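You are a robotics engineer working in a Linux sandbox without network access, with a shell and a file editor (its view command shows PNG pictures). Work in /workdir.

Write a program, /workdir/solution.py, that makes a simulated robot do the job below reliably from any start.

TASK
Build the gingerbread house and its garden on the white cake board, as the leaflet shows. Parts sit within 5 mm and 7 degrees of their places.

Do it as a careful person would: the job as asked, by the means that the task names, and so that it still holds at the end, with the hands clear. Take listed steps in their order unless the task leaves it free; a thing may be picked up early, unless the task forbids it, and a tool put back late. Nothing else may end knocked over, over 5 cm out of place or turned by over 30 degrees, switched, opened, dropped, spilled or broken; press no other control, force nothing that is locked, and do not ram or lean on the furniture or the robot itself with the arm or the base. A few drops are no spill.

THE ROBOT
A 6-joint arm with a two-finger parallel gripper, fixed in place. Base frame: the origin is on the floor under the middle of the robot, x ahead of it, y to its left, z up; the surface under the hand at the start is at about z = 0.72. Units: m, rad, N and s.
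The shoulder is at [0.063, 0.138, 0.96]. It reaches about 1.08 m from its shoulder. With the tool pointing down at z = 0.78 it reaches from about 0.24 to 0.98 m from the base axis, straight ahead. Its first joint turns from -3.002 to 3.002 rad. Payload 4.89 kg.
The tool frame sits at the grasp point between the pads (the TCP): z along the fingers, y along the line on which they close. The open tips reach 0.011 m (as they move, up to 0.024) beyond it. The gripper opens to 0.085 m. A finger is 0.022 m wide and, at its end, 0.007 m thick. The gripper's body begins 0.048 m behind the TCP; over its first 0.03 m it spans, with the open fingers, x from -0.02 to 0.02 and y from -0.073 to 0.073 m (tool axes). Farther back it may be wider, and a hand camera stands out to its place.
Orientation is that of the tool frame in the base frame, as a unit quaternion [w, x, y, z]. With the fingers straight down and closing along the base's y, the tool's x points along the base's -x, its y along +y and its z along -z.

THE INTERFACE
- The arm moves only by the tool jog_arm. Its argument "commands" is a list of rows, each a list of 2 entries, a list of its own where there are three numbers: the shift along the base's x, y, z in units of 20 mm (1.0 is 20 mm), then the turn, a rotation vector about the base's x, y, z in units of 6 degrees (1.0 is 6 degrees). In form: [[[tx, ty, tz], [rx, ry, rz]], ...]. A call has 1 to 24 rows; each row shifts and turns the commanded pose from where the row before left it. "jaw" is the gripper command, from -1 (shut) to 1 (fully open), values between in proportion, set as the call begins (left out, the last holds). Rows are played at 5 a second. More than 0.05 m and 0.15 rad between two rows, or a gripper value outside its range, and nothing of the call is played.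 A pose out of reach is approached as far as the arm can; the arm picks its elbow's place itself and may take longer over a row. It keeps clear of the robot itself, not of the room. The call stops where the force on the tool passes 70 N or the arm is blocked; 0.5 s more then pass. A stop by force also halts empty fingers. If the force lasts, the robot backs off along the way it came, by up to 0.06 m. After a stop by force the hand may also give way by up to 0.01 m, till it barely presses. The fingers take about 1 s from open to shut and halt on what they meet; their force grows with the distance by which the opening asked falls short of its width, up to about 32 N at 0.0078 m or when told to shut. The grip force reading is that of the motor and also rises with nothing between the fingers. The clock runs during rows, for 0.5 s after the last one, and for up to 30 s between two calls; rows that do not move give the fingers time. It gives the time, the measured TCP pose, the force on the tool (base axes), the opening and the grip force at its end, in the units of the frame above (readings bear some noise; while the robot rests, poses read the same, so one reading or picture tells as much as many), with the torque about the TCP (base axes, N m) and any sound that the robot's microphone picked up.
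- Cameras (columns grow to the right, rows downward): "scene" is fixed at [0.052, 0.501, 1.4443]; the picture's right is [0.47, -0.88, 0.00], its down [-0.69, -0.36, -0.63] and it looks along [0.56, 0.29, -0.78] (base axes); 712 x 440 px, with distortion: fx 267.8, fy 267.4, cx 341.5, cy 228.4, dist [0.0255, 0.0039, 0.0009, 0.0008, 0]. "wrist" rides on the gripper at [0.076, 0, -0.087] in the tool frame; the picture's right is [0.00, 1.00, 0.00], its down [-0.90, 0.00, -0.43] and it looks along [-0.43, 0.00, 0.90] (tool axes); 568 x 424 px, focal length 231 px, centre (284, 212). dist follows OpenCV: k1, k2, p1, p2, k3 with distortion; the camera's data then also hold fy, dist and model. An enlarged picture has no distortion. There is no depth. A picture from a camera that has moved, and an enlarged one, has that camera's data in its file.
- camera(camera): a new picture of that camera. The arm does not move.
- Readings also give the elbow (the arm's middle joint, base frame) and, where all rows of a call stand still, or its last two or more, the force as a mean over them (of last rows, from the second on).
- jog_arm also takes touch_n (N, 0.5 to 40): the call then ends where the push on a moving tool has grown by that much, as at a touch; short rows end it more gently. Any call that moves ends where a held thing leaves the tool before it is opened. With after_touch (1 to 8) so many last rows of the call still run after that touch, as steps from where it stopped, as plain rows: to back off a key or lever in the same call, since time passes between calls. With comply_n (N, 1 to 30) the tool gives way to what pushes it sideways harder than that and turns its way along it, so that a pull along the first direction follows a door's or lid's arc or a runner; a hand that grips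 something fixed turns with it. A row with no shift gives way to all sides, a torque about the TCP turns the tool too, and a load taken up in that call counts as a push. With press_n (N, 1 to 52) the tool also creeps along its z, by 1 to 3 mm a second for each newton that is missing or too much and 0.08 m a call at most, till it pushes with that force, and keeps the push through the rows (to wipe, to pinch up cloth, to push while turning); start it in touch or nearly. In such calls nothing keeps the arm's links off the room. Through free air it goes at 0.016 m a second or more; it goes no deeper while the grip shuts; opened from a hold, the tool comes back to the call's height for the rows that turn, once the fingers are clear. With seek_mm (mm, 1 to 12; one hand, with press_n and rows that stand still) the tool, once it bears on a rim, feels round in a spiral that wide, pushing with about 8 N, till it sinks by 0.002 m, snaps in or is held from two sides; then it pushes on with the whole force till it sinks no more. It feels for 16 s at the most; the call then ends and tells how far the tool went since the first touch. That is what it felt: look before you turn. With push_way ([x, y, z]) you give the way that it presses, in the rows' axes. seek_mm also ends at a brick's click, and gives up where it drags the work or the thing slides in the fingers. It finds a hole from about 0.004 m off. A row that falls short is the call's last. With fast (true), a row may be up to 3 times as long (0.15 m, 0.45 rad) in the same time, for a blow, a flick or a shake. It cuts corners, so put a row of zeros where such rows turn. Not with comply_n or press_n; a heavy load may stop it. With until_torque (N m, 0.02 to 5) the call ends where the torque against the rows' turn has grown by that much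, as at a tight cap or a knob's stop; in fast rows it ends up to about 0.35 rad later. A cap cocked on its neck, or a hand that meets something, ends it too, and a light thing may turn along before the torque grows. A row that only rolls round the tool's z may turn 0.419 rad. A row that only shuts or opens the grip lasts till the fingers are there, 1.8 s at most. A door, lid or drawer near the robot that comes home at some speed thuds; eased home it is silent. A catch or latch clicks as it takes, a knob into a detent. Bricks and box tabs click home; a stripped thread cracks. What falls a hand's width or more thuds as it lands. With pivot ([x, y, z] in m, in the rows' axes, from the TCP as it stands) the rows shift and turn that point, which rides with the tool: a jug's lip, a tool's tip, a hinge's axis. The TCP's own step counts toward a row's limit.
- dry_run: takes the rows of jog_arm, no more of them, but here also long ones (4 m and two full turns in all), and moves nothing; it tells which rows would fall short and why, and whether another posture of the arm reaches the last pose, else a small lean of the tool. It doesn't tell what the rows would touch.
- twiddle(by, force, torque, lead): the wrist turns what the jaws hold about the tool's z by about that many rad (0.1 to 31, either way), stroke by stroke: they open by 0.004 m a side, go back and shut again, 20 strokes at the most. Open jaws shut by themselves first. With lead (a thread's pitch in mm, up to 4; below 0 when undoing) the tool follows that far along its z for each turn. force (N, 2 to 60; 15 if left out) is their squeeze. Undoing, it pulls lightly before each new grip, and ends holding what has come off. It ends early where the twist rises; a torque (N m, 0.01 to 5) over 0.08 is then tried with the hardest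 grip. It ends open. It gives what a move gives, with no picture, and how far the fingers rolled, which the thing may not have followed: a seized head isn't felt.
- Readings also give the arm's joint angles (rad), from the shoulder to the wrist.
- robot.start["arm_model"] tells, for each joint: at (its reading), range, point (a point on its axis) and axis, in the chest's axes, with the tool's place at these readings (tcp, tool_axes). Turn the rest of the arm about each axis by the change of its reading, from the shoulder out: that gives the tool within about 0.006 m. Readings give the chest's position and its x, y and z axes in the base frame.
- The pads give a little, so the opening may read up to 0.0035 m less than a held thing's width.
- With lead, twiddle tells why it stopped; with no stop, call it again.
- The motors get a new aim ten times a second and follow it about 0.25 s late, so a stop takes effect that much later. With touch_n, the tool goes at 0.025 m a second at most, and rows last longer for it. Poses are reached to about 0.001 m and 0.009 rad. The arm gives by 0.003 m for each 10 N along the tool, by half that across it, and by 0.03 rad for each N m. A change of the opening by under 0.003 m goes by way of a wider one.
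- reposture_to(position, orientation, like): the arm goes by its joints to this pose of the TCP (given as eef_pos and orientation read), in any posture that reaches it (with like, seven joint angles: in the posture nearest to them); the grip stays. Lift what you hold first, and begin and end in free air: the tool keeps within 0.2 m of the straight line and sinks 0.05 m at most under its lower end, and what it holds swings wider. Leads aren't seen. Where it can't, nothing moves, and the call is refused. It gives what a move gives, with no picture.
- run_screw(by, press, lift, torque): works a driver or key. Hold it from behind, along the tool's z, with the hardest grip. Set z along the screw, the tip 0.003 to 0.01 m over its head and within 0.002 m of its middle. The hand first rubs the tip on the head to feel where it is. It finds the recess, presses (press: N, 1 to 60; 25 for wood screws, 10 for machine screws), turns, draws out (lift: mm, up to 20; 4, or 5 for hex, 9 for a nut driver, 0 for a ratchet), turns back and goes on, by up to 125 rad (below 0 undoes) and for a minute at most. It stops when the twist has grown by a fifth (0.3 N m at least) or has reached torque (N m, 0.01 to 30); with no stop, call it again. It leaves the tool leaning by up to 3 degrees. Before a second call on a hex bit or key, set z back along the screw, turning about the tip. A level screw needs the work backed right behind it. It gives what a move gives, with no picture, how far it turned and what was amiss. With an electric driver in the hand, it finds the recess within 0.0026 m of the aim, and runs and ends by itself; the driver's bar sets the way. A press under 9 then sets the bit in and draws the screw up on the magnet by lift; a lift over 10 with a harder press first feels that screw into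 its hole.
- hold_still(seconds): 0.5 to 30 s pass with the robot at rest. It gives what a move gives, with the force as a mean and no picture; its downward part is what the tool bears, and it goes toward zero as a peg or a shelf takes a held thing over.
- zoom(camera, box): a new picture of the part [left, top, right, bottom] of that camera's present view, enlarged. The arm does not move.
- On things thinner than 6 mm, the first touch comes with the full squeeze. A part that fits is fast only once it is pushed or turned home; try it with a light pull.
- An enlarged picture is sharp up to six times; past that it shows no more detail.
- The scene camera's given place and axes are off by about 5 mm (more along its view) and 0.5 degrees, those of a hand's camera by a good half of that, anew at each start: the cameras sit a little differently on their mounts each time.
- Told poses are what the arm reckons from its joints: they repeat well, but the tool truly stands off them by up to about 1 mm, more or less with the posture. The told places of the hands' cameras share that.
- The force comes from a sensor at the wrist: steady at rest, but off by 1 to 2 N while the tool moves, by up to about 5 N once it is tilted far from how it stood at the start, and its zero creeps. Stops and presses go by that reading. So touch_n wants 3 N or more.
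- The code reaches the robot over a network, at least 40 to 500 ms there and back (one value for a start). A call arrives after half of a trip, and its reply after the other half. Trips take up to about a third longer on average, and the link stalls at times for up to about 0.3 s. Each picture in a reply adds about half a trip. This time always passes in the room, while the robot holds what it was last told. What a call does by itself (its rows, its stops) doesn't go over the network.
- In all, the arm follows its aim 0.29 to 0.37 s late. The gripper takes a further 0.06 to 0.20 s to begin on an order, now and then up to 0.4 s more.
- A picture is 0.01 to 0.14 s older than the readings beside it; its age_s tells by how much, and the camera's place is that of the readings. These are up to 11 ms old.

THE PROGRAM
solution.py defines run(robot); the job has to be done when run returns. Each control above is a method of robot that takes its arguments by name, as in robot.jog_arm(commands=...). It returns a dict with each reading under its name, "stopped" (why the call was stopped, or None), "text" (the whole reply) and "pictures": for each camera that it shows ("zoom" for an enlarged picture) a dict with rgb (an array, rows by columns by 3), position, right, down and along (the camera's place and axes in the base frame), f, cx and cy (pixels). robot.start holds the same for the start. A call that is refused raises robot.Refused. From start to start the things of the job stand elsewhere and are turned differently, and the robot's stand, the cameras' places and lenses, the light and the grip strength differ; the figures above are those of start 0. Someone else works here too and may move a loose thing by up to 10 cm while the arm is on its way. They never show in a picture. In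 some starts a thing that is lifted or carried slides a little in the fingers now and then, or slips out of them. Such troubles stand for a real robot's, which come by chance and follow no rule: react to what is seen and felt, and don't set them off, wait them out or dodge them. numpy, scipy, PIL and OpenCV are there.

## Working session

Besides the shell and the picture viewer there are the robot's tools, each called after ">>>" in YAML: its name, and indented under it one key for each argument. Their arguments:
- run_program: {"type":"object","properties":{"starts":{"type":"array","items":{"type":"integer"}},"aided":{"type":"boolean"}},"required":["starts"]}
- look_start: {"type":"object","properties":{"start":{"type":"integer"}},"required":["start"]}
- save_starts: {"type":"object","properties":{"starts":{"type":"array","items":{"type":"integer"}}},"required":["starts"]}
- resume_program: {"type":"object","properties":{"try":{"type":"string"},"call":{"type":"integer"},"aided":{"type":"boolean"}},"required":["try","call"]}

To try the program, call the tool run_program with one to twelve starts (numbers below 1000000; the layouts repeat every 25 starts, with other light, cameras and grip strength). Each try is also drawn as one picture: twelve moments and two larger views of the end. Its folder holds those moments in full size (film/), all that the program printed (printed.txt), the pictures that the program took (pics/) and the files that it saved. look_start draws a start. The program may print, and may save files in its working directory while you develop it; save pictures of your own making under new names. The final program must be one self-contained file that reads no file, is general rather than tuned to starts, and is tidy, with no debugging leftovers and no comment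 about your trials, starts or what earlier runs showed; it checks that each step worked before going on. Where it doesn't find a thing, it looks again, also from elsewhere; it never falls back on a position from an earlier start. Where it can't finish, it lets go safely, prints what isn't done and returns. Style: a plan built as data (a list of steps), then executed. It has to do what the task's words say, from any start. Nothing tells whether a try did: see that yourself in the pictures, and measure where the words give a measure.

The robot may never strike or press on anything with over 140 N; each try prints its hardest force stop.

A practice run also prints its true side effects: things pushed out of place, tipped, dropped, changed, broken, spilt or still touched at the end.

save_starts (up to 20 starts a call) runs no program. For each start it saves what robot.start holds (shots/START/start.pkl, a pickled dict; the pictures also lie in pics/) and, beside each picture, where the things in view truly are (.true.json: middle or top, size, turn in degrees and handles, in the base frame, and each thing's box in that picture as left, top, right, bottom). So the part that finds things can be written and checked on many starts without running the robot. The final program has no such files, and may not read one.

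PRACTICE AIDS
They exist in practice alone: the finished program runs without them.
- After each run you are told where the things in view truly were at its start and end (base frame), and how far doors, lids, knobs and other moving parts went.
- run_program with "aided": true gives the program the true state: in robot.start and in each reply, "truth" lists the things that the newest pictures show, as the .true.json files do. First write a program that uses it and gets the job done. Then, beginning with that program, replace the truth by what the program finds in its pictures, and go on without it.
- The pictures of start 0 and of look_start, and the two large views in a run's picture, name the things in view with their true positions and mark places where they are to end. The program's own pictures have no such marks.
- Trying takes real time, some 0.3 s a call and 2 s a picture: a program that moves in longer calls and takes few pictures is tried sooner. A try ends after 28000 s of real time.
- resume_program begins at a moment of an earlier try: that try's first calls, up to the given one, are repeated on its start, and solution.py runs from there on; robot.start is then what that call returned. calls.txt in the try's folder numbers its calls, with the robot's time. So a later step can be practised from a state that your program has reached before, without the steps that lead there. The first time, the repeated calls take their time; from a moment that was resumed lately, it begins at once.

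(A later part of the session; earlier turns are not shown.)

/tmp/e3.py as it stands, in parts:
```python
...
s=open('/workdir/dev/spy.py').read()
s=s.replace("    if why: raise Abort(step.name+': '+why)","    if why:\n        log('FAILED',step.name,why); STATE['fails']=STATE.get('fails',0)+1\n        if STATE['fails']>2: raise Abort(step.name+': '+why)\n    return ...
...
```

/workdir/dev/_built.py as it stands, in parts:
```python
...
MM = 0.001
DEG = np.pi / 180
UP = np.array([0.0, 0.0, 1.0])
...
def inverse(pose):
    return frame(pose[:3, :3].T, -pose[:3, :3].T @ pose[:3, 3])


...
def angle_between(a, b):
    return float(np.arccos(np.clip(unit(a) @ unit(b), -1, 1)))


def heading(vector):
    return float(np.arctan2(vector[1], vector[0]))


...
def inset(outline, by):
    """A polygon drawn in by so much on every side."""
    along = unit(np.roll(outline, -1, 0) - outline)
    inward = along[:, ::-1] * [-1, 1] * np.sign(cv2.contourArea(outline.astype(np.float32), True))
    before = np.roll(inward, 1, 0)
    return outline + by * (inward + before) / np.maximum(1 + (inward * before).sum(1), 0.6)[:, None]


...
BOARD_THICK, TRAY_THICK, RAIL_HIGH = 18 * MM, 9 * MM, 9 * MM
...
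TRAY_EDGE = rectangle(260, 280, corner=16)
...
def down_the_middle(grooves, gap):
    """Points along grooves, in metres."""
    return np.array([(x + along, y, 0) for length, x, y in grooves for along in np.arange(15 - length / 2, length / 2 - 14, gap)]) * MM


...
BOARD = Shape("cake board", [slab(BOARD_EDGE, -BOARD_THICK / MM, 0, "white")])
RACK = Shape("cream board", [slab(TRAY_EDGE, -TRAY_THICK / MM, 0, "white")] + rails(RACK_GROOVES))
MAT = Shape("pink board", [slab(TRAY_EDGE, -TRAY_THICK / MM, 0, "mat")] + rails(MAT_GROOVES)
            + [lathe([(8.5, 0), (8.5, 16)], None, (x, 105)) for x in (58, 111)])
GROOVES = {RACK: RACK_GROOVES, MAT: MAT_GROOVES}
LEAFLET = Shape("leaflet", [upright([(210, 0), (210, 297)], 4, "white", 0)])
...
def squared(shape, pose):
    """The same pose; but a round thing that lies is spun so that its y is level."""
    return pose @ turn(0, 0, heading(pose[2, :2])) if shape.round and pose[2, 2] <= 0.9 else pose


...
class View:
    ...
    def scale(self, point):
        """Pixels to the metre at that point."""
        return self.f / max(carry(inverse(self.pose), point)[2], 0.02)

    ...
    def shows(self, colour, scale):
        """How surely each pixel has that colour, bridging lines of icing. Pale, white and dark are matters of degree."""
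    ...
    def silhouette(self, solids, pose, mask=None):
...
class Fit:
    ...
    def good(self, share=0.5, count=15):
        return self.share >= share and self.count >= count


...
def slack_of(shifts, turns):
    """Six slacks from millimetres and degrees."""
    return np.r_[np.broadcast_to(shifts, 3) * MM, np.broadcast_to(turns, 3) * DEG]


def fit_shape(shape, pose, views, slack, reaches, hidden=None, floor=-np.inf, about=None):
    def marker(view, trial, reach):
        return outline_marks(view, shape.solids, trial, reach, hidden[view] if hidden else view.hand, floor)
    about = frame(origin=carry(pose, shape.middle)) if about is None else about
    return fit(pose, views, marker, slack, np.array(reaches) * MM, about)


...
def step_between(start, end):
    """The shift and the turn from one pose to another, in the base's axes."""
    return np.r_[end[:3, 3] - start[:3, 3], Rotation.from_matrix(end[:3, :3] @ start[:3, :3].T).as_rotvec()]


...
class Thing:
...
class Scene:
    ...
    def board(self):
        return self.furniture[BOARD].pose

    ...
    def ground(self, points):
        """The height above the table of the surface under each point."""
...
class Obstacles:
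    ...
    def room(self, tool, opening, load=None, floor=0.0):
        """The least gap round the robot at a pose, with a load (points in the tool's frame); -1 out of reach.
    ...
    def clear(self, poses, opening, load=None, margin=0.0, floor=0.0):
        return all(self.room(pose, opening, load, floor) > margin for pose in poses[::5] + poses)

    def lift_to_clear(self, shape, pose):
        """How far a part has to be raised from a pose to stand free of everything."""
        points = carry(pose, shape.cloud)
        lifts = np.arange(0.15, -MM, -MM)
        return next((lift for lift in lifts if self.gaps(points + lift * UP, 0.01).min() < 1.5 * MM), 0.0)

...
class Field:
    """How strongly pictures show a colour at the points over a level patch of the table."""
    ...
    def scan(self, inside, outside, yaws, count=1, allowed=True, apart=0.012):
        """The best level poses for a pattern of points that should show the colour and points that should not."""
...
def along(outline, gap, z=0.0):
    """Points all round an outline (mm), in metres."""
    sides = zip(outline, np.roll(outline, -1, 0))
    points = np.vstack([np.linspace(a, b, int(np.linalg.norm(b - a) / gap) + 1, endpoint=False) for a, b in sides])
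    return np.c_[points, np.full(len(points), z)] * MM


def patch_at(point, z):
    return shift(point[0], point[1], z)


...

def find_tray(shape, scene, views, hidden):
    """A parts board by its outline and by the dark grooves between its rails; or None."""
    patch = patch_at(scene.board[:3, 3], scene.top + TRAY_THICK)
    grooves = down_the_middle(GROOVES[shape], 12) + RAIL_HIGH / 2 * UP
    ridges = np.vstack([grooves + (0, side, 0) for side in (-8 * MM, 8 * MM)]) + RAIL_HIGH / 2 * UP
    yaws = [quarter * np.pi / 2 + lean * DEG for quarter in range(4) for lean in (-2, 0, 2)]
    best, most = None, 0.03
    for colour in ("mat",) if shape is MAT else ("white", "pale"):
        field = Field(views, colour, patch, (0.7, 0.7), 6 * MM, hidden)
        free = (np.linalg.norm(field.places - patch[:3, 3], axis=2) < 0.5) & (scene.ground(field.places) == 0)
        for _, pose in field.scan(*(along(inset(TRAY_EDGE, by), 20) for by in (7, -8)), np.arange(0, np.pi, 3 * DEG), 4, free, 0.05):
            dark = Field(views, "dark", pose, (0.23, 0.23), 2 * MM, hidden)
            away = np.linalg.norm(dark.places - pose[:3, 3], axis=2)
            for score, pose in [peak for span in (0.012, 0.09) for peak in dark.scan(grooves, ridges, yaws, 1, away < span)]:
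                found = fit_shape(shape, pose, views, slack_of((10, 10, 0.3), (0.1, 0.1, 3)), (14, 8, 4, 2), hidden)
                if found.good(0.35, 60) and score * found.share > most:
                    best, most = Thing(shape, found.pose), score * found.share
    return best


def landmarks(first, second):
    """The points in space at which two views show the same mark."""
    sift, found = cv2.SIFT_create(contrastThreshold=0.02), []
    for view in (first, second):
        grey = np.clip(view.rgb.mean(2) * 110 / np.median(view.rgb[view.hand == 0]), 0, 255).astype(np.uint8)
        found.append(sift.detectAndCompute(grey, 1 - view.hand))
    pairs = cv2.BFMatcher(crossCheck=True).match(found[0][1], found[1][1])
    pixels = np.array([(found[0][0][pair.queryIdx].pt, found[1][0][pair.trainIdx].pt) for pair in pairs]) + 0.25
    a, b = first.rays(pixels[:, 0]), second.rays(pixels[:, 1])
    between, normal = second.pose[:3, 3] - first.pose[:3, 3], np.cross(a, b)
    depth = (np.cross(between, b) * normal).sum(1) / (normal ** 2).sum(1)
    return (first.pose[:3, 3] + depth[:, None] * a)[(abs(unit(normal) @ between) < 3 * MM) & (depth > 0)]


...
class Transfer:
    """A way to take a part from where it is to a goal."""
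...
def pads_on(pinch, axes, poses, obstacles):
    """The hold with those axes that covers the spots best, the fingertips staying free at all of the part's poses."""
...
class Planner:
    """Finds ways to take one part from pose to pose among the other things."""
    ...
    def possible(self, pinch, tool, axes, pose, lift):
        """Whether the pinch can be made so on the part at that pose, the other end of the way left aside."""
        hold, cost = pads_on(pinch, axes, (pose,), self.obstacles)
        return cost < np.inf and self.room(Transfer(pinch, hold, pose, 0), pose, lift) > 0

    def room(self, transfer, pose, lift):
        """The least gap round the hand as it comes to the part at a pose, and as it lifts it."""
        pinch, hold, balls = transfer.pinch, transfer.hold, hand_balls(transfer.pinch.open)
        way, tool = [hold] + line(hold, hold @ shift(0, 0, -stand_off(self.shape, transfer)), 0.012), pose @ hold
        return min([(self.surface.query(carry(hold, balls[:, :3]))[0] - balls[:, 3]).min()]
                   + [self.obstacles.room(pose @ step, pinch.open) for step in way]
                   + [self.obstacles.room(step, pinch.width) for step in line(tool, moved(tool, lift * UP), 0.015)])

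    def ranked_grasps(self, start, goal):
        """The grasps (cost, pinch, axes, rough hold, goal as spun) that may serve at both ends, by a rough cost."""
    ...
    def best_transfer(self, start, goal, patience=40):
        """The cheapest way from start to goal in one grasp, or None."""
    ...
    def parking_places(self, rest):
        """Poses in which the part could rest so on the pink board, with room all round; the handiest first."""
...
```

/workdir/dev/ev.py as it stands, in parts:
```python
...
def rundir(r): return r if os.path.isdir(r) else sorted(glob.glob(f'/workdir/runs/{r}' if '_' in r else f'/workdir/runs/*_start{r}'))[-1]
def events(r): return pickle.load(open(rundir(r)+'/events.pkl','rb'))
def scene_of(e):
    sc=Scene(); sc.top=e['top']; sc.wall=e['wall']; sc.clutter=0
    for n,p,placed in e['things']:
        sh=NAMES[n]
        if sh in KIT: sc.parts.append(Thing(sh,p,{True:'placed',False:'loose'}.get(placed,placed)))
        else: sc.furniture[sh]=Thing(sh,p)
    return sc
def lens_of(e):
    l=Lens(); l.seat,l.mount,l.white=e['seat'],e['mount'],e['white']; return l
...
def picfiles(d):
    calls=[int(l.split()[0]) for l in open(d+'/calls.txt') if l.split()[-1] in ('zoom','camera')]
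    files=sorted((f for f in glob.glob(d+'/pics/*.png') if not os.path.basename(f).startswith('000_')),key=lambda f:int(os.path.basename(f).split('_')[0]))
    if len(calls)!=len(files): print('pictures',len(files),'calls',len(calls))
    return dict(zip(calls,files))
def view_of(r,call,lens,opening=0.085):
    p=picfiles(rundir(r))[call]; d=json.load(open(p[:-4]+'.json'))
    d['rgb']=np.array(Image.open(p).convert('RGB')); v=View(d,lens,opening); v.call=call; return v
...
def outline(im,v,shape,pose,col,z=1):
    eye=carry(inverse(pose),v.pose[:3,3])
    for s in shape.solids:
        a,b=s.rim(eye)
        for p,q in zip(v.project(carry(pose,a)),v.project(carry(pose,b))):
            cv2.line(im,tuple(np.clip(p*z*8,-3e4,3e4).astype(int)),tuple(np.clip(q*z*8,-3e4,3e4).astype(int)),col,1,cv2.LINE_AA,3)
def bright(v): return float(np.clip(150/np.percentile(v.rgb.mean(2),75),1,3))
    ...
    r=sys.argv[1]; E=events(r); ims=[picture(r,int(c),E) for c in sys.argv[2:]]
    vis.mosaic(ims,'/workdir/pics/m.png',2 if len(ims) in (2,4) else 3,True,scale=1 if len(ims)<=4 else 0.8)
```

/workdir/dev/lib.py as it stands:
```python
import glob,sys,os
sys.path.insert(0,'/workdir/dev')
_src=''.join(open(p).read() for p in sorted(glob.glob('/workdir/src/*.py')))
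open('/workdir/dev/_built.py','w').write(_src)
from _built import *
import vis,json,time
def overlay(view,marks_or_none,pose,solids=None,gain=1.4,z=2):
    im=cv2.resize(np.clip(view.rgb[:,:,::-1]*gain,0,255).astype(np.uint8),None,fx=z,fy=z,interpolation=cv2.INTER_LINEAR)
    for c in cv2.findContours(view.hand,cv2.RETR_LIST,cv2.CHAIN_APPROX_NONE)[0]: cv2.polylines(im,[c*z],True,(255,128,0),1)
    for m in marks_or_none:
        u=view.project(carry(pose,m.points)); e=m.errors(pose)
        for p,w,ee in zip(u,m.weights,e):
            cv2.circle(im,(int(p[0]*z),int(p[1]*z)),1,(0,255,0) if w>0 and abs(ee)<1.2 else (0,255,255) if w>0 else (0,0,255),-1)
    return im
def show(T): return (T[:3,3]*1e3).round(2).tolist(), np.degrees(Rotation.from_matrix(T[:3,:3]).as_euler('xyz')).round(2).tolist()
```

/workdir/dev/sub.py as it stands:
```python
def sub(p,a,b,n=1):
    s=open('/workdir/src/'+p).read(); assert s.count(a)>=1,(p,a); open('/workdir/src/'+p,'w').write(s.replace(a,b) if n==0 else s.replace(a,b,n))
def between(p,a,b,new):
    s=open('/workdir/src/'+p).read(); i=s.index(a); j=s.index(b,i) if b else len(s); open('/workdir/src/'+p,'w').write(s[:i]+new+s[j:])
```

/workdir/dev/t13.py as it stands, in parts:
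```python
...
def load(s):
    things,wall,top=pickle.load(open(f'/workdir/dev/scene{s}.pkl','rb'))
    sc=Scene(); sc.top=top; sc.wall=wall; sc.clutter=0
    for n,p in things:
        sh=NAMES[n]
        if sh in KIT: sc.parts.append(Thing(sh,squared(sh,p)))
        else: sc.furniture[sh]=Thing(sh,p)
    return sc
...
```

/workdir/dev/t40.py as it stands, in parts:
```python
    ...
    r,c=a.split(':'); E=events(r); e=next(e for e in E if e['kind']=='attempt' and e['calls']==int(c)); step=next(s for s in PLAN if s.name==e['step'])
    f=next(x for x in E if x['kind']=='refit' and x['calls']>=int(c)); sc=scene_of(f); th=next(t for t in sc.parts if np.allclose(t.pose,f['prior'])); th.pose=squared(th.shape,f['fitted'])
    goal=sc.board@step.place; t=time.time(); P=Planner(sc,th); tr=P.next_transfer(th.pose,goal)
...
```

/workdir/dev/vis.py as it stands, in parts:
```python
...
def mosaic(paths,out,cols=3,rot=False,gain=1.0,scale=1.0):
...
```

```bash
cd /workdir/dev; sed -i "s/x\['calls'\]>=int(c))/x['calls']>int(c))/" t40.py; python3 t40.py 609:407 603:391 619:438| cut -c1-200 | grep -v '^    0.[13][258]'; python3 t21.py 603
```

```text
609:407 red gumdrop 9.1s at ([530.43, 69.39, 718.7], [-2.55, 1.15, -45.25]) goal [455.91, 412.47, 731.96] board yaw 130.79
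  cost 3.62  lean 23>20 joints [-0.07  0.55  1.94  2.11  1.7  -0.3 ] [ 0.62  0.66  1.67  2.    1.69 -0.33]
  come True carry False rooms 0.01591544984246207 0.009231805438476499
    0.21 22.7 67.5 2.0 drawn in 0.0 0.0
    0.24 22.8 67.5 2.1 drawn in 0.0 0.0
    0.27 22.8 67.5 2.1 drawn in 0.0 0.0
    0.3 22.8 67.5 2.2 drawn in 0.0 0.0
    0.33 22.9 67.5 2.2 drawn in 0.0 0.0
    0.36 22.9 67.5 2.3 drawn in 0.0 0.0
    0.39 22.9 67.5 2.3 drawn in 0.0 0.0
603:391 red gumdrop 37.8s at ([842.69, 212.69, 728.39], [180.0, -87.89, -44.23]) goal [487.35, 510.24, 732.55] board yaw -44.89
  NONE
619:438 red gumdrop 10.5s at ([572.85, 128.06, 737.29], [0.0, -89.34, -43.69]) goal [406.55, 400.26, 732.55] board yaw -130.13
  cost 11.72  lean 19>70 joints [0.15 0.53 2.22 2.96 1.84 0.88] [ 0.92  1.03  1.23  1.15  2.26 -0.3 ]
  come True carry False rooms 0.015406466516904027 0.01513413364466457
    0.21 25.4 4.2 8.5 drawn in 0.0 0.0
    0.24 25.4 8.0 8.5 drawn in 0.0 0.0
    0.27 25.4 5.1 6.0 drawn in 0.0 0.0
    0.3 25.4 2.1 3.1 drawn in 0.0 0.0
    0.33 25.4 -0.9 0.1 drawn in 0.0 0.0
    0.36 25.4 -4.0 -3.0 drawn in 0.0 0.0
    0.39 25.4 -8.4 -6.3 drawn in 0.0 0.0
on mat ([139.19, 8.68, -0.14], [-179.97, -87.89, 0.75]) ball [149.18370134   8.81530697  -0.50818836] wall [-0.15887618  0.00204283  0.00850253]
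lift 0.03099999999999986
[(0.02, 0.0, 5.7, 5.2, 2, -0.0), (0.02, 0.1, 3.8, 0.4, 12, -0.0), (0.02, 0.1, 4.6, 4.6, 8, 0.0), (0.02, 0.1, 4.6, 4.6, 8, -0.0), (0.02, 0.1, 5.7, 5.2, 2, 0.0), (0.02, 0.2, 3.8, 0.4, 12, 0.0), (0.09, 0.2, 3.5, 3.5, 18, 0.0), (0.09, 0.2, 3.5, 3.5, 18, -0.0), (0.12, 0.4, 3.3, 3.3, 28, -0.0), (0.12, 0.5, 3.3, 3.3, 28, 0.0), (0.13, 12.4, -27.8, -27.8, 68, 0.0), (0.13, 16.8, -49.6, -49.6, 68, -0.0), (0.14, 7.5, -29.9, -38.2, 22, 0.0), (0.14, 7.5, -29.9, -38.2, 22, -0.0), (0.15, 16.2, -69.6, -81.6, 32, -0.0), (0.15, 16.3, -69.6, -81.6, 32, 0.0), (0.23, 3.8, 3.1, 3.1, 58, 0.0), (0.23, 11.0, -34.1, -34.1, 58, -0.0), (0.27, 0.7, 2.3, 2.3, 38, -0.0), (0.27, 0.8, 2.3, 2.3, 38, 0.0)] 62
1
0 False True
[0. 0. 0.] 0.0 [7.6 7.4 7.8 8.  8.5 8.5 8.5 8.5 8.1 8.1 8.1 8.1]
[0.   0.   0.75] 0.3 [7.5 7.4 7.8 8.  7.8 7.8 7.8 7.8 7.4 7.4 7.4 7.4]
[0.  0.  1.5] 0.6 [7.4 7.3 7.4 7.4 7.  7.  7.  7.  6.6 6.6 6.6 6.6]
[0.   0.   2.25] 0.9 [6.7 6.7 6.7 6.7 6.3 6.3 6.3 6.3 5.9 5.9 5.9 5.9]
[0. 0. 3.] 1.0 [5.9 5.9 5.9 5.9 5.5 5.5 5.5 5.5 5.1 5.1 5.1 5.1]
[0.   0.   3.75] 1.0 [5.2 5.2 5.2 5.2 4.8 4.8 4.8 4.8 4.4 4.4 4.4 4.4]
[-6.76452943e-05 -2.30225427e-05  9.99999997e-01  7.28544055e-01] 0.7195230465754942
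```

```bash
cd /workdir/dev; cat > t41.py <<'E'
from ev import *
E=events('603'); e=[e for e in E if e['kind']=='noplan'][0]; sc=scene_of(e)
th=next(t for t in sc.parts if np.allclose(t.pose,e['prior'])); goal=e['goal']; P=Planner(sc,th); mat=sc.furniture[MAT].pose
def d(tr,s): return tr and '%.0f>%.0f %.1f'%(angle_between((s@tr.hold)[:3,2],-UP)/DEG,angle_between((tr.goal@tr.hold)[:3,2],-UP)/DEG,tr.cost)
print(show(mat),show(sc.board))
for rest in (0,1):
  for p in P.parking_places(rest):
    a=P.best_transfer(th.pose,p,16); q=squared(th.shape,a.goal if a else p)
    print(rest,show(inverse(mat)@p),d(a,th.pose),'|',d(P.best_transfer(q,goal),q),len(P.ranked_grasps(q,goal)),'|',[d(P.best_transfer(q,s),q) for s in P.parking_places(0)])
print([(t.shape.name,t.state) for t in sc.parts if t.state!='placed'])
E
python3 t41.py
```

```text
([738.15, 305.0, 728.54], [-0.0, 0.0, -45.01]) ([538.22, 530.13, 737.55], [-0.0, -0.01, -44.89])
0 ([-30.0, -40.0, 0.0], [0.0, 0.0, 0.0]) None | 10>10 1.9 5408 | ['0>0 0.0']
1 ([-40.0, -40.0, 8.9], [0.0, 90.0, 0.0]) 2>0 0.1 | None 416 | [None]
1 ([-37.07, -47.07, 8.9], [-45.0, 90.0, 0.0]) 2>0 0.1 | None 179 | [None]
1 ([-30.0, -50.0, 8.9], [-90.0, 90.0, 0.0]) 2>0 0.1 | None 218 | ['30>60 11.1']
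1 ([-22.93, -47.07, 8.9], [-135.0, 90.0, 0.0]) 2>0 0.1 | None 465 | [None]
1 ([-20.0, -40.0, 8.9], [-180.0, 90.0, 0.0]) 2>0 0.1 | None 377 | [None]
1 ([-22.93, -32.93, 8.9], [135.0, 90.0, 0.0]) 2>0 0.1 | None 369 | [None]
1 ([-30.0, -30.0, 8.9], [90.0, 90.0, 0.0]) 2>0 0.1 | None 466 | [None]
1 ([-37.07, -32.93, 8.9], [45.0, 90.0, 0.0]) 2>0 0.1 | None 437 | [None]
[('yellow gumdrop', 'loose'), ('fence', 'loose'), ('orange gumdrop', 'loose'), ('purple gumdrop', 'loose'), ('fence', 'loose'), ('red gumdrop', 'loose')]<sys>:0: UserWarning: Gimbal lock detected. Setting third angle to zero since it is not possible to uniquely determine all angles.
```

```bash
cd /workdir/dev; cat >> t41.py <<'E'
print()
s=P.parking_places(0)[0]; ob=P.obstacles
for k in (2,4,6):
  q=squared(th.shape,P.parking_places(1)[k]); lifts=[ob.lift_to_clear(th.shape,x)+0.03 for x in (q,s)]; seen=set()
  for cost,pinch,axes,rough,end in P.ranked_grasps(q,s):
    A,B=q@rough,end@rough; key=(round(angle_between(A[:3,2],-UP)/DEG),round(A[2,0],1),round(A[2,1],1))
    if key in seen or abs(A[2,1])>0.1: continue
    seen.add(key); h,c=pads_on(pinch,axes,(q,end),ob); tr=Transfer(pinch,h,end,0)
    print(k,round(cost,2),key,round(angle_between(B[:3,2],-UP)/DEG),[bool(P.possible(pinch,x@rough,axes,x,l)) for x,l in zip((q,end),lifts)],[round(pads_on(pinch,axes,(x,),ob)[1],1) for x in (q,end)],round(c,2),[round(1e3*P.room(tr,x,l),1) for x,l in zip((q,end),lifts)])
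E
sed -i 's/^for rest in (0,1)/for rest in ()/' t41.py; python3 t41.py 2>/dev/null
```

```text
([738.15, 305.0, 728.54], [-0.0, 0.0, -45.01]) ([538.22, 530.13, 737.55], [-0.0, -0.01, -44.89])
[('yellow gumdrop', 'loose'), ('fence', 'loose'), ('orange gumdrop', 'loose'), ('purple gumdrop', 'loose'), ('fence', 'loose'), ('red gumdrop', 'loose')]

2 2.32 (40, np.float64(0.6), np.float64(-0.0)) 50 [True, True] [np.float64(0.2), np.float64(0.1)] inf [np.float64(-3.5), np.float64(5.4)]
2 3.33 (40, np.float64(-0.6), np.float64(-0.0)) 50 [True, True] [np.float64(0.2), np.float64(0.1)] inf [np.float64(5.3), np.float64(-3.9)]
2 4.98 (30, np.float64(-0.5), np.float64(-0.0)) 60 [True, True] [np.float64(0.1), np.float64(0.1)] 4.07 [np.float64(1.8), np.float64(0.8)]
2 8.37 (20, np.float64(-0.3), np.float64(-0.0)) 70 [True, True] [np.float64(0.1), np.float64(0.1)] 0.93 [np.float64(2.0), np.float64(-0.3)]
2 8.74 (30, np.float64(0.5), np.float64(-0.0)) 60 [True, False] [np.float64(0.1), np.float64(0.1)] 4.07 [np.float64(1.8), np.float64(-23.6)]
4 2.38 (40, np.float64(0.6), np.float64(-0.0)) 50 [True, True] [np.float64(0.2), np.float64(0.1)] inf [np.float64(-3.5), np.float64(5.4)]
4 2.73 (50, np.float64(0.8), np.float64(-0.0)) 40 [True, True] [np.float64(0.2), np.float64(0.1)] inf [np.float64(-4.5), np.float64(5.3)]
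4 4.43 (30, np.float64(-0.5), np.float64(0.0)) 60 [True, True] [np.float64(0.1), np.float64(0.1)] 4.07 [np.float64(-0.1), np.float64(0.8)]
4 4.5 (40, np.float64(-0.6), np.float64(0.0)) 50 [False, True] [np.float64(0.2), np.float64(0.1)] inf [np.float64(-9.6), np.float64(-3.9)]
4 6.27 (50, np.float64(-0.8), np.float64(0.0)) 40 [False, True] [np.float64(0.2), np.float64(0.1)] inf [np.float64(-18.7), np.float64(-2.9)]
4 7.57 (60, np.float64(0.9), np.float64(-0.0)) 30 [False, True] [np.float64(0.2), np.float64(0.2)] 3.66 [np.float64(-12.7), np.float64(1.0)]
4 7.98 (20, np.float64(-0.3), np.float64(0.0)) 70 [True, True] [np.float64(0.1), np.float64(0.1)] 0.93 [np.float64(2.0), np.float64(-0.3)]
4 8.81 (30, np.float64(0.5), np.float64(-0.0)) 60 [True, False] [np.float64(0.1), np.float64(0.1)] 4.07 [np.float64(1.8), np.float64(-23.6)]
6 2.41 (40, np.float64(0.6), np.float64(-0.0)) 50 [True, True] [np.float64(0.2), np.float64(0.1)] inf [np.float64(-3.5), np.float64(5.4)]
6 2.49 (50, np.float64(0.8), np.float64(-0.0)) 40 [True, True] [np.float64(0.2), np.float64(0.1)] inf [np.float64(-4.5), np.float64(5.3)]
6 2.52 (50, np.float64(-0.8), np.float64(0.0)) 40 [True, True] [np.float64(0.2), np.float64(0.1)] inf [np.float64(5.4), np.float64(-2.9)]
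6 2.57 (40, np.float64(-0.6), np.float64(0.0)) 50 [True, True] [np.float64(0.2), np.float64(0.1)] inf [np.float64(5.3), np.float64(-3.9)]
6 4.38 (60, np.float64(0.9), np.float64(-0.0)) 30 [True, True] [np.float64(0.2), np.float64(0.2)] 3.66 [np.float64(1.1), np.float64(1.0)]
6 4.41 (30, np.float64(-0.5), np.float64(0.0)) 60 [True, True] [np.float64(0.1), np.float64(0.1)] 4.07 [np.float64(1.8), np.float64(0.8)]
6 7.96 (20, np.float64(-0.3), np.float64(0.0)) 70 [True, True] [np.float64(0.1), np.float64(0.1)] 0.93 [np.float64(2.0), np.float64(-0.3)]
6 8.83 (30, np.float64(0.5), np.float64(-0.0)) 60 [True, False] [np.float64(0.1), np.float64(0.1)] 4.07 [np.float64(1.8), np.float64(-23.6)]
6 9.02 (60, np.float64(-0.9), np.float64(0.0)) 30 [False, True] [np.float64(0.2), np.float64(0.2)] 3.66 [np.float64(-23.3), np.float64(1.0)]
```

```bash
cd /workdir/runs; for s in 603 609 619; do echo $s; sed -n '/SURVEY/,/^STEP/p' 028_start$s/log.txt | grep 'gumdrop\|board'; done; python3 - <<'E'
import glob,json
for d in sorted(glob.glob('/workdir/shots/*'),key=lambda s:int(s.split('/')[-1])):
    seen={}
    for f in glob.glob(d+'/**/*.true.json',recursive=True):
        T=json.load(open(f)); T=T if isinstance(T,list) else T.get('things',T)
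        for t in T:
            if 'gumdrop' in t['name']: seen[t['name'][:3]]=(round(t['middle'][2]*1e3),[round(x*1e3) for x in t['size']][2])
    print(d.split('/')[-1],seen)
E
```

```text
603
     cake board [538.3, 530.4, 728.5] [0.0, 0.0, -44.9]
     pink board [738.1, 305.0, 724.0] [-0.0, 0.0, -45.0]
     cream board [327.7, 734.9, 724.0] [-0.0, -0.0, -48.2]
     yellow gumdrop [705.4, 163.9, 738.6] [0.1, -0.2, -44.9]
     orange gumdrop [831.4, 134.2, 729.9] [-0.0, -0.1, -45.2]
     purple gumdrop [386.7, 463.0, 729.4] [0.1, 0.1, -45.0]
     red gumdrop [849.8, 205.7, 727.8] [176.3, 89.7, 131.5]
609
     cake board [404.0, 395.9, 728.0] [0.0, 0.0, 130.8]
     pink board [628.4, 198.4, 723.5] [-0.0, 0.0, -45.1]
     cream board [204.1, 637.7, 723.5] [-0.0, -0.0, -42.4]
     purple gumdrop [840.1, 166.5, 728.8] [-0.1, -0.2, -44.9]
     orange gumdrop [841.4, 98.9, 729.0] [0.1, -0.4, -45.0]
     red gumdrop [530.3, 69.5, 728.5] [0.2, -0.4, -45.4]
     yellow gumdrop [816.8, 404.9, 728.6] [0.1, -0.2, -45.1]
619
     cake board [431.2, 351.0, 728.4] [0.0, 0.0, -130.1]
     pink board [629.7, 127.5, 723.9] [-0.0, 0.0, -45.0]
     cream board [220.6, 559.4, 723.8] [-0.0, -0.0, -44.1]
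     yellow gumdrop [650.5, 103.7, 739.2] [0.1, -0.1, -45.1]
     purple gumdrop [771.6, -79.5, 729.3] [-0.1, 0.1, -45.0]
     orange gumdrop [506.9, 1.0, 729.9] [-0.0, -0.3, -44.8]
     red gumdrop [760.2, 218.7, 728.0] [62.3, -90.0, 162.1]
0 {}
1 {}
2 {}
3 {}
4 {}
5 {}
6 {}
7 {}
8 {}
9 {}
10 {}
11 {}
12 {}
13 {}
14 {}
15 {}
16 {}
17 {}
18 {}
19 {}
20 {}
21 {}
22 {}
23 {}
24 {}
```

```bash
cd /workdir/runs; awk '/^STEP chimney/{p=1} /^STEP left lollipop/{p=0} p' 028_start608/log.txt | grep 'STEP\|plan\|refit\|load\|TROUBLE' | cut -c1-200 | head -40; sed -n '/SURVEY/,/^STEP/p' 028_start608/log.txt | grep 'chim\|board\|leaf'; awk '/^STEP right roof/{p=1} /^STEP chimney/{p=0} p' 028_start608/log.txt | cut -c1-200
```

```text
STEP chimney c249 t480 real 675
   refit c251 chimney merit 0.76 fill 1.00 n 96/121 moved [-0.05, 0.9, -0.18] [-4.8, 3.5, -0.3]
   plan cpu 8.6 from [858.0, 425.0, 729.0] up -0.10 lean 4>10 cost 3.96 hold [0.0, 17.1, 24.0] [0.0, 80.0, -90.0] PARK
   refit c255 chimney merit 0.68 fill 1.00 n 175/250 moved [0.11, 0.01, -0.19] [-1.3, 0.3, -0.5]
   load c261 share 0.80 n 59 grip pt [-0.4, -0.29, -0.14] turn(tool) [-0.2, -0.4, 0.0] foot(world) [0.37, -0.29, 0.03]
STEP chimney c266 t520 real 727
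   refit c269 chimney merit 0.69 fill 1.00 n 90/124 moved [-0.59, -0.3, -0.39] [3.0, 2.1, 1.0]
   plan cpu 7.3 from [545.0, 227.0, 735.0] up -0.03 lean 3>0 cost 3.96 hold [0.0, 21.1, 24.0] [90.0, 90.0, 0.0] PARK
   refit c273 chimney merit 0.70 fill 1.00 n 174/244 moved [0.38, 1.28, -0.21] [-1.0, 0.4, -1.3]
   load c279 share 0.71 n 55 grip pt [0.03, -0.11, 0.55] turn(tool) [0.1, -1.6, -0.2] foot(world) [-0.03, -0.2, -1.3]
STEP chimney c284 t554 real 768
   refit c287 chimney merit 0.72 fill 1.00 n 95/126 moved [-0.59, -1.44, -0.32] [2.7, 1.6, 2.1]
   plan cpu 7.4 from [544.0, 226.0, 735.0] up -0.03 lean 3>0 cost 3.96 hold [0.0, 21.1, 27.0] [90.0, 90.0, 0.0] PARK
   refit c291 chimney merit 0.67 fill 1.00 n 166/243 moved [0.83, 1.57, -0.2] [-0.8, 0.3, -1.0]
   load c297 share 0.71 n 57 grip pt [0.15, -0.19, 1.26] turn(tool) [0.2, -1.6, -0.3] foot(world) [-0.14, -0.31, -2.01]
STEP chimney c302 t589 real 809
   refit c305 chimney merit 0.74 fill 1.00 n 95/124 moved [-0.59, -1.19, -0.32] [2.5, 1.9, 1.5]
   plan cpu 7.4 from [545.0, 226.0, 735.0] up -0.03 lean 3>0 cost 3.96 hold [0.0, 21.1, 27.0] [90.0, 90.0, 0.0] PARK
   refit c309 chimney merit 0.66 fill 1.00 n 162/241 moved [0.84, 1.34, -0.18] [-1.0, 0.3, -1.3]
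   load c315 share 0.82 n 66 grip pt [0.09, -0.16, 1.26] turn(tool) [0.2, -2.5, -0.2] foot(world) [-0.07, -0.26, -2.45]
STEP chimney c320 t624 real 852
   refit c323 chimney merit 0.73 fill 1.00 n 96/126 moved [-1.02, -1.06, -0.26] [2.5, 1.7, 1.4]
   plan cpu 8.2 from [545.0, 226.0, 735.0] up -0.03 lean 3>0 cost 3.96 hold [0.0, 21.1, 27.0] [90.0, 90.0, 0.0] PARK
   refit c327 chimney merit 0.67 fill 1.00 n 166/242 moved [0.89, 1.08, -0.18] [-1.1, 0.4, -1.4]
   load c333 share 0.73 n 58 grip pt [0.08, -0.09, 1.35] turn(tool) [0.2, -1.8, -0.2] foot(world) [-0.06, -0.2, -2.2]
STEP chimney c338 t658 real 894
   refit c341 chimney merit 0.72 fill 1.00 n 93/124 moved [-0.83, -1.39, -0.4] [3.1, 1.9, 1.9]
   plan cpu 8.1 from [544.0, 226.0, 735.0] up -0.03 lean 4>0 cost 3.96 hold [0.0, 21.1, 27.0] [90.0, 90.0, 0.0] PARK
   refit c345 chimney merit 0.65 fill 1.00 n 160/241 moved [0.1, 1.69, -0.26] [-0.9, 0.5, -1.2]
   load c351 share 0.63 n 50 grip pt [-0.57, -0.41, 0.86] turn(tool) [0.1, -1.1, -0.3] foot(world) [0.57, -0.56, -1.36]
STEP chimney c356 t695 real 937
   refit c359 chimney merit 0.72 fill 1.00 n 93/123 moved [-0.42, -1.11, -0.39] [3.1, 2.0, 1.8]
   plan cpu 8.4 from [544.0, 226.0, 735.0] up -0.04 lean 4>0 cost 3.96 hold [0.0, 21.1, 27.0] [90.0, 90.0, 0.0] PARK
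   refit c363 chimney merit 0.63 fill 1.00 n 156/241 moved [0.9, 1.38, -0.16] [-1.0, 0.4, -1.2]
   load c369 share 0.71 n 56 grip pt [-0.29, -0.06, 1.21] turn(tool) [0.2, -1.8, -0.2] foot(world) [0.3, -0.14, -2.05]
STEP chimney c374 t730 real 981
   refit c377 chimney merit 0.73 fill 1.00 n 94/124 moved [-0.65, -1.6, -0.35] [2.7, 2.0, 2.2]
   plan cpu 7.4 from [544.0, 225.0, 735.0] up -0.03 lean 3>0 cost 3.96 hold [0.0, 20.3, 27.0] [90.0, 90.0, 0.0] PARK
   refit c381 chimney merit 0.66 fill 1.00 n 165/244 moved [0.37, 1.46, -0.27] [-0.8, 0.4, -1.2]
   load c387 share 0.67 n 53 grip pt [-0.57, -0.2, 0.9] turn(tool) [0.1, -0.8, -0.3] foot(world) [0.57, -0.32, -1.3]
     cake board [509.9, 597.4, 729.1] [0.0, 0.0, -47.3]
     leaflet [721.2, 725.7, 853.5] [-26.0, 0.0, -39.0]
     pink board [594.6, 233.9, 724.6] [0.0, 0.0, -45.6]
     cream board [281.8, 782.9, 724.5] [0.0, -0.0, -43.8]
     chimney [858.5, 423.8, 729.6] [90.0, 0.2, 137.4]
STEP right roof c176 t330 real 506
   refit c178 roof merit 0.58 fill 1.00 n 115/193 moved [-1.48, 0.86, 0.29] [-4.5, -1.3, -2.1]
   refit c180 roof merit 0.52 fill 1.00 n 93/170 moved [-2.4, 1.69, -0.01] [-0.7, -2.3, -1.1]
   refit c182 roof merit 0.66 fill 1.00 n 116/171 moved [-2.46, -0.35, 0.26] [-3.0, -2.0, -0.7]
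   plan cpu 2.0 from [761.0, 303.0, 726.0] up 1.00 lean 20>20 cost 0.96 hold [0.2, -0.0, 34.3] [180.0, -20.0, -0.0] 
   refit c186 roof merit 0.03 fill 0.63 n 18/268 moved [-1.56, -0.44, -0.06] [0.1, 0.1, 0.7]
   TROUBLE Trouble its part was not under the hand
STEP right roof c186 t351 real 533
   refit c190 roof merit 0.01 fill 0.29 n 6/193 moved [-0.24, -0.47, -0.01] [-1.0, -0.7, 1.2]
   search_round c194 [761.0, 303.0, 726.0] 0.15 found [('roof', [727.0, 362.0, 727.0])] leads 0
   TROUBLE Trouble its part was not where it had been
STEP right roof c194 t364 real 550
   refit c196 roof merit 0.56 fill 1.00 n 110/188 moved [-0.3, -1.06, 0.14] [-2.5, -3.5, -2.0]
   refit c198 roof merit 0.54 fill 1.00 n 95/169 moved [-1.21, -0.6, -0.01] [-2.0, -0.8, -0.4]
   refit c200 roof merit 0.68 fill 1.00 n 124/176 moved [-0.72, -2.25, 0.57] [-0.7, -3.6, -0.6]
   plan cpu 2.2 from [726.0, 360.0, 727.0] up 1.00 lean 19>20 cost 0.94 hold [0.2, -0.0, 34.3] [180.0, -20.0, -0.0] 
   refit c204 roof merit 0.60 fill 1.00 n 162/265 moved [-1.56, -0.27, -0.02] [0.4, -0.3, 0.4]
      c206 t389 follow 7 {'touch_n': 5} z 761.8 F [0.3, -0.6, 1.9] open 30.0 sq 0.1 stopped in row 7: the force on the tool changed by as much as was asked; the commanded pos
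   TROUBLE Trouble the fingers met something
STEP right roof c207 t390 real 577
   refit c211 roof merit 0.58 fill 1.00 n 112/185 moved [2.08, 1.62, 0.3] [-1.5, 0.8, -1.5]
   refit c213 roof merit 0.51 fill 1.00 n 88/166 moved [1.26, 1.07, 0.11] [-1.7, 3.0, -0.4]
   refit c215 roof merit 0.71 fill 1.00 n 128/174 moved [1.48, 0.43, 0.81] [0.6, 0.5, -0.1]
   plan cpu 2.1 from [726.0, 360.0, 728.0] up 1.00 lean 20>20 cost 0.95 hold [0.2, -0.0, 34.3] [180.0, -20.0, -0.0] 
   refit c219 roof merit 0.62 fill 1.00 n 173/272 moved [-1.2, -0.14, 0.02] [-0.1, -0.1, 0.2]
      c221 t420 follow 7 {'touch_n': 5} z 761.7 F [-0.7, 0.4, 1.5] open 30.0 sq 0.1 stopped in row 7: the force on the tool changed by as much as was asked; the commanded pos
   TROUBLE Trouble the fingers met something
STEP right roof c222 t421 real 608
   refit c226 roof merit 0.59 fill 1.00 n 114/186 moved [1.65, 1.58, 0.23] [-1.5, 0.7, -1.3]
   refit c228 roof merit 0.54 fill 1.00 n 94/166 moved [0.53, 1.39, 0.02] [-2.6, 2.7, -0.5]
   refit c230 roof merit 0.84 fill 1.00 n 150/174 moved [1.12, 0.36, 0.93] [0.8, 0.6, 0.3]
   plan cpu 2.0 from [726.0, 360.0, 729.0] up 1.00 lean 20>20 cost 0.95 hold [0.2, -0.0, 34.3] [180.0, -20.0, -0.0] 
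   refit c234 roof merit 0.69 fill 1.00 n 193/274 moved [-1.16, 0.1, 0.31] [-0.6, 0.1, -0.3]
      c237 t452 follow 1 {'jaw': 15.0} z 761.9 F [-0.1, -0.3, 3.1] open 17.5 sq 10.2 
   load c241 share 0.81 n 106 grip pt [-0.19, -0.21, -1.87] turn(tool) [1.3, 0.1, 0.5] foot(world) [0.72, 0.01, 1.81]
   board c241 share 0.99 n 186 [0.07, -0.05, -0.06] [-0.0, -0.0, -0.1] True
   steer c243 n 1 miss [-0.29, 0.56, -0.48] yaw 0.07 F [-0.4, 1.5, -0.6] 
   lower c244 TOUCH at [-0.7, 0.4, -0.0] F [-0.8, 1.6, 2.3] sq 10.2
   FEEL True h -0.0
   refit c249 roof merit 0.67 fill 1.00 n 63/88 moved [0.96, -0.3, 0.4] [-0.1, 0.1, 0.2]
   board c249 share 1.00 n 208 [-0.09, -0.23, 0.09] [0.0, -0.0, 0.1] True
   CHECK right roof True 1.1 mm 0.2 deg merit 0.67 [29.5, 35.7, 67.2] [-0.2, 40.0, -0.0]
```

```bash
cd /workdir/dev; cat > t42.py <<'E'
"""wide survey views with the furniture"""
from ev import *
r=sys.argv[1]; E=events(r); e=next(e for e in E if e['kind']=='survey'); sc=scene_of(e); calls=sorted(picfiles(rundir(r)))
ims=[]
for c in [calls[int(k)] for k in sys.argv[2:]]:
    v=view_of(r,c,lens_of(e)); im=np.clip(v.rgb[:,:,::-1]*bright(v),0,255).astype(np.uint8).copy()
    for t in sc.furniture.values(): outline(im,v,t.shape,t.pose,(0,255,0))
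    cv2.putText(im,str(c),(4,16),0,0.55,(255,255,255),1); ims.append(im)
vis.mosaic(ims,'/workdir/pics/m.png',2,True,scale=1.2)
E
python3 t42.py 608 1 2 3 12
```

```text
(no output)
```

View /workdir/pics/m.png

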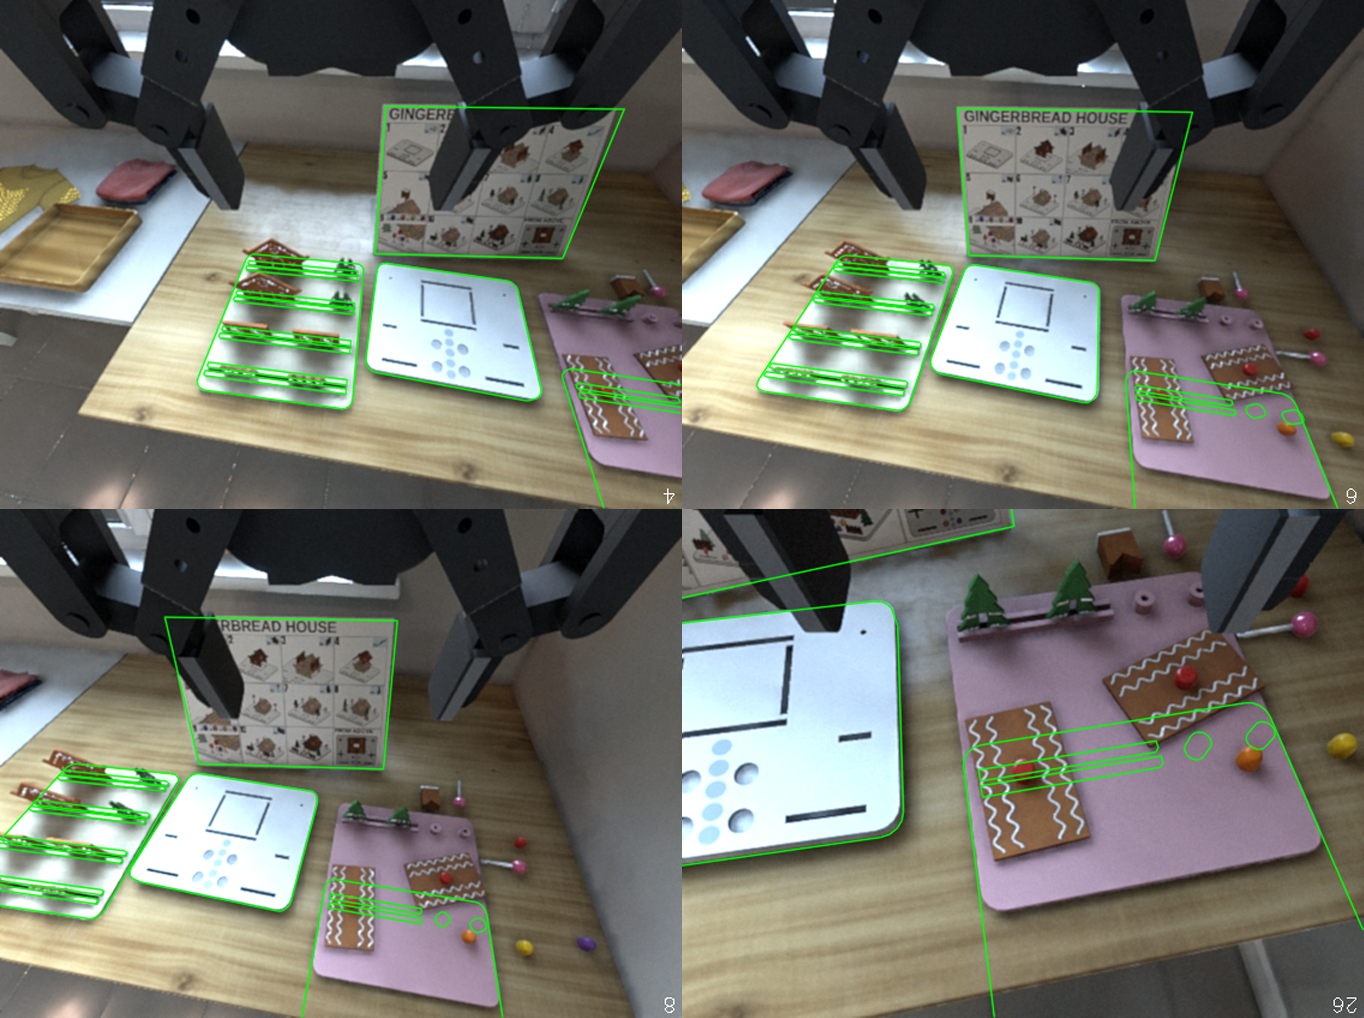

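```bash
cd /workdir/dev; cat > t43.py <<'E'
from ev import *
import _built
def cands(shape,scene,views,hidden):
    patch = patch_at(scene.board[:3, 3], scene.top + TRAY_THICK)
    grooves = down_the_middle(GROOVES[shape], 12) + RAIL_HIGH / 2 * UP
    ridges = np.vstack([grooves + (0, side, 0) for side in (-8 * MM, 8 * MM)]) + RAIL_HIGH / 2 * UP
    yaws = [quarter * np.pi / 2 + lean * DEG for quarter in range(4) for lean in (-2, 0, 2)]
    for colour in ("mat",) if shape is MAT else ("white", "pale"):
        field = Field(views, colour, patch, (0.7, 0.7), 6 * MM, hidden)
        free = (np.linalg.norm(field.places - patch[:3, 3], axis=2) < 0.5) & (scene.ground(field.places) == 0)
        for s0, pose in field.scan(*(along(inset(TRAY_EDGE, by), 20) for by in (7, -8)), np.arange(0, np.pi, 3 * DEG), 4, free, 0.05):
            dark = Field(views, "dark", pose, (0.23, 0.23), 2 * MM, hidden)
            away = np.linalg.norm(dark.places - pose[:3, 3], axis=2)
            for score, p in [peak for span in (0.012, 0.09) for peak in dark.scan(grooves, ridges, yaws, 1, away < span)]:
                found = fit_shape(shape, p, views, slack_of((10, 10, 0.3), (0.1, 0.1, 3)), (14, 8, 4, 2), hidden)
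                print(colour,'%.2f %.3f'%(s0,score),found.count,found.sought,'%.3f'%(score*found.share),np.round(found.pose[:2,3]*1e3),round(heading(found.pose[:3,0])/DEG))
r=sys.argv[1]; E=events(r); e=next(e for e in E if e['kind']=='survey'); sc=scene_of(e); lens=lens_of(e)
views=[view_of(r,c,lens) for c in sorted(picfiles(rundir(r)))[1:4]]
sc.furniture={k:sc.furniture[k] for k in (BOARD,LEAFLET)}
hidden={v:v.silhouette(LEAFLET.solids,sc.furniture[LEAFLET].pose,v.silhouette(BOARD.solids,sc.board,v.hand.copy())) for v in views}
print(lens.white); cands(MAT,sc,views,hidden)
v=views[2]; cv2.imwrite('/workdir/pics/m.png',np.hstack([(x.shows('mat',400)*255).astype(np.uint8)[::-1,::-1] for x in views]))
E
python3 t43.py 608
```

```text
[-0.12804508  0.10789895]
mat 0.79 0.577 100 297 0.194 [702. 354.] 45
mat 0.79 0.829 29 263 0.091 [666. 329.] 135
mat 0.24 0.153 77 198 0.060 [595. 234.] -46
mat 0.24 0.292 46 221 0.061 [664. 288.] 43
mat 0.24 0.077 30 213 0.011 [823. 461.] 49
mat 0.24 0.359 3 151 0.007 [797. 540.] 139
mat 0.09 0.071 12 116 0.007 [423. 223.] -104
mat 0.09 0.264 6 194 0.008 [483. 285.] -104
```

```bash
cd /workdir/dev; python3 - <<'E'
from sub import *
between('f_find.py','def find_tray(','def landmarks(','''def find_tray(shape, scene, views, hidden):
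    """A parts board by its outline, and its way round by the dark grooves between its rails; or None."""
    patch = patch_at(scene.board[:3, 3], scene.top + TRAY_THICK)
    grooves = down_the_middle(GROOVES[shape], 12) + RAIL_HIGH / 2 * UP
    ridges = np.vstack([grooves + (0, side, 0) for side in (-8 * MM, 8 * MM)]) + RAIL_HIGH / 2 * UP
    rims = [along(inset(TRAY_EDGE, by), 20) for by in (7, -8)]
    roofs = {view: (view.shows("brown", view.scale(patch[:3, 3])) > 0.5) * (shape is MAT) for view in views}
    bare = {view: hidden[view] | cv2.dilate(roofs[view].astype(np.uint8), np.ones((5, 5))) for view in views}
    best, most = None, 0.0
    for colour in ("mat",) if shape is MAT else ("white", "pale"):
        field = Field(views, colour, patch, (0.7, 0.7), 6 * MM, hidden)
        free = (np.linalg.norm(field.places - patch[:3, 3], axis=2) < 0.5) & (scene.ground(field.places) == 0)
        for _, rough in field.scan(*rims, np.arange(0, np.pi, 3 * DEG), 4, free, 0.05):
            dark = Field(views, "dark", rough, (0.23, 0.23), 2 * MM, bare)
            away = np.linalg.norm(dark.places - rough[:3, 3], axis=2)
            for span, quarter in product((0.012, 0.09), range(4)):
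                score, pose = dark.scan(grooves, ridges, (90 * quarter + np.array([-2, 0, 2])) * DEG, 1, away < span)[0]
                found = fit_shape(shape, pose, views, slack_of((10, 10, 0.3), (0.1, 0.1, 3)), (14, 8, 4, 2), hidden)
                if found.good(0.35, 60) and (score + 0.05) * found.share ** 2 > most:
                    best, most = Thing(shape, found.pose), (score + 0.05) * found.share ** 2
                    LOG.append((round(float(score),2),found.count,found.sought,*np.round(found.pose[:2,3]*1e3),round(heading(found.pose[:3,0])/DEG)))
                elif found.good(0.35, 60): LOG2.append(((score + 0.05) * found.share ** 2,found.pose))
                if found.good(0.35, 60): LOG3.append(((score + 0.05) * found.share ** 2,found.pose))
    return best
LOG=[];LOG2=[];LOG3=[]

''')
E
cat > t44.py <<'E'
"""re-find the trays in all logged surveys"""
from ev import *
import _built
for r in sorted(sum([glob.glob('/workdir/runs/%s*'%a) for a in sys.argv[1:]],[])):
    if not os.path.exists(r+'/events.pkl'): continue
    E=events(r); e=next((e for e in E if e['kind']=='survey'),None)
    if not e: continue
    sc=scene_of(e); lens=lens_of(e); old=dict(sc.furniture)
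    views=[view_of(r,c,lens) for c in sorted(picfiles(rundir(r)))[1:4]]
    sc.furniture={k:sc.furniture[k] for k in (BOARD,LEAFLET) if k in old}; hidden={v:v.hand.copy() for v in views}; out=[]; t=time.time()
    for th in sc.furniture.values():
        for v in views: v.silhouette(th.shape.solids,th.pose,hidden[v])
    for sh in (MAT,RACK):
        _built.LOG3.clear(); th=find_tray(sh,sc,views,hidden)
        if not th: out.append('NONE'); continue
        sc.furniture[sh]=th
        for v in views: v.silhouette(sh.solids,th.pose,hidden[v])
        d=step_between(old[sh].pose,th.pose) if sh in old else np.full(6,9.)
        L=_built.LOG3; top=max(m for m,p in L); other=max([m for m,p in L if np.linalg.norm(step_between(p,th.pose)/slack_of(8,5))>1]+[0])
        out.append('%4.0f %4.0f  %.3f/%.3f'%(np.linalg.norm(d[:3])*1e3,d[5]/DEG,top,other))
    print(r[-12:],' | '.join(out),'%.0fs'%(time.time()-t),flush=True)
E
python3 t44.py 028 027 023 019 018 017 2>&1 | cut -c1-100
```

```text
023_start550    0    0  0.360/0.070 |    0   -0  0.298/0.227 3s
023_start551    0    0  0.525/0.125 |    0   -0  0.298/0.198 3s
023_start552    0   -0  0.287/0.034 |    0    0  0.219/0.125 3s
023_start553    0    0  0.344/0.087 |    0   -0  0.277/0.227 3s
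023_start554    0    0  0.223/0.043 |    0    0  0.186/0.139 3s
023_start558    0    0  0.416/0.147 |    0    0  0.294/0.171 3s
023_start559    6   -0  0.285/0.037 |    1    0  0.371/0.152 3s
023_start562    0    0  0.354/0.097 |    0    0  0.254/0.106 3s
027_start575    0    0  0.381/0.132 |    0    0  0.207/0.105 3s
027_start576    0   -0  0.418/0.142 |    0   -0  0.298/0.121 3s
027_start578    0   -0  0.283/0.091 |    0   -0  0.219/0.156 3s
027_start587    0    0  0.315/0.097 |    0    0  0.219/0.118 3s
028_start600    0    0  0.456/0.071 |    0    0  0.304/0.203 3s
028_start603    0   -0  0.372/0.154 |    0    0  0.291/0.177 3s
028_start608  151    0  0.360/0.036 |    0    0  0.292/0.188 3s
028_start609    6    0  0.315/0.031 |    0    0  0.427/0.161 3s
028_start614    0   -0  0.298/0.088 |    0    0  0.291/0.155 3s
028_start617    0    0  0.237/0.091 |    0    0  0.228/0.112 3s
028_start619    2    0  0.380/0.086 |    1    0  0.364/0.254 3s
028_start622    0    0  0.385/0.134 |    0    0  0.252/0.181 3s
```

```bash
cd /workdir/dev; python3 t44.py 00 01 020 022 026 2>&1 | cut -c1-100 | awk '{print}' | sort -k3,3 | tail -45 | cut -c1-70; python3 - <<'E'
from sub import *
between('f_find.py','                    LOG.append(','def landmarks(','''    return best


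''')
E
```

```text
/015_start50    0    0  0.482/0.086 |   57   -0  0.286/0.120 3s
026_start550    0    0  0.368/0.079 |    0   -0  0.263/0.197 3s
026_start553    0    0  0.318/0.077 |    0    0  0.265/0.159 3s
026_start554    0   -0  0.261/0.061 |    0    0  0.233/0.164 3s
026_start559    6   -0  0.276/0.035 |    0   -0  0.358/0.147 3s
pictures 377 calls 2238
```

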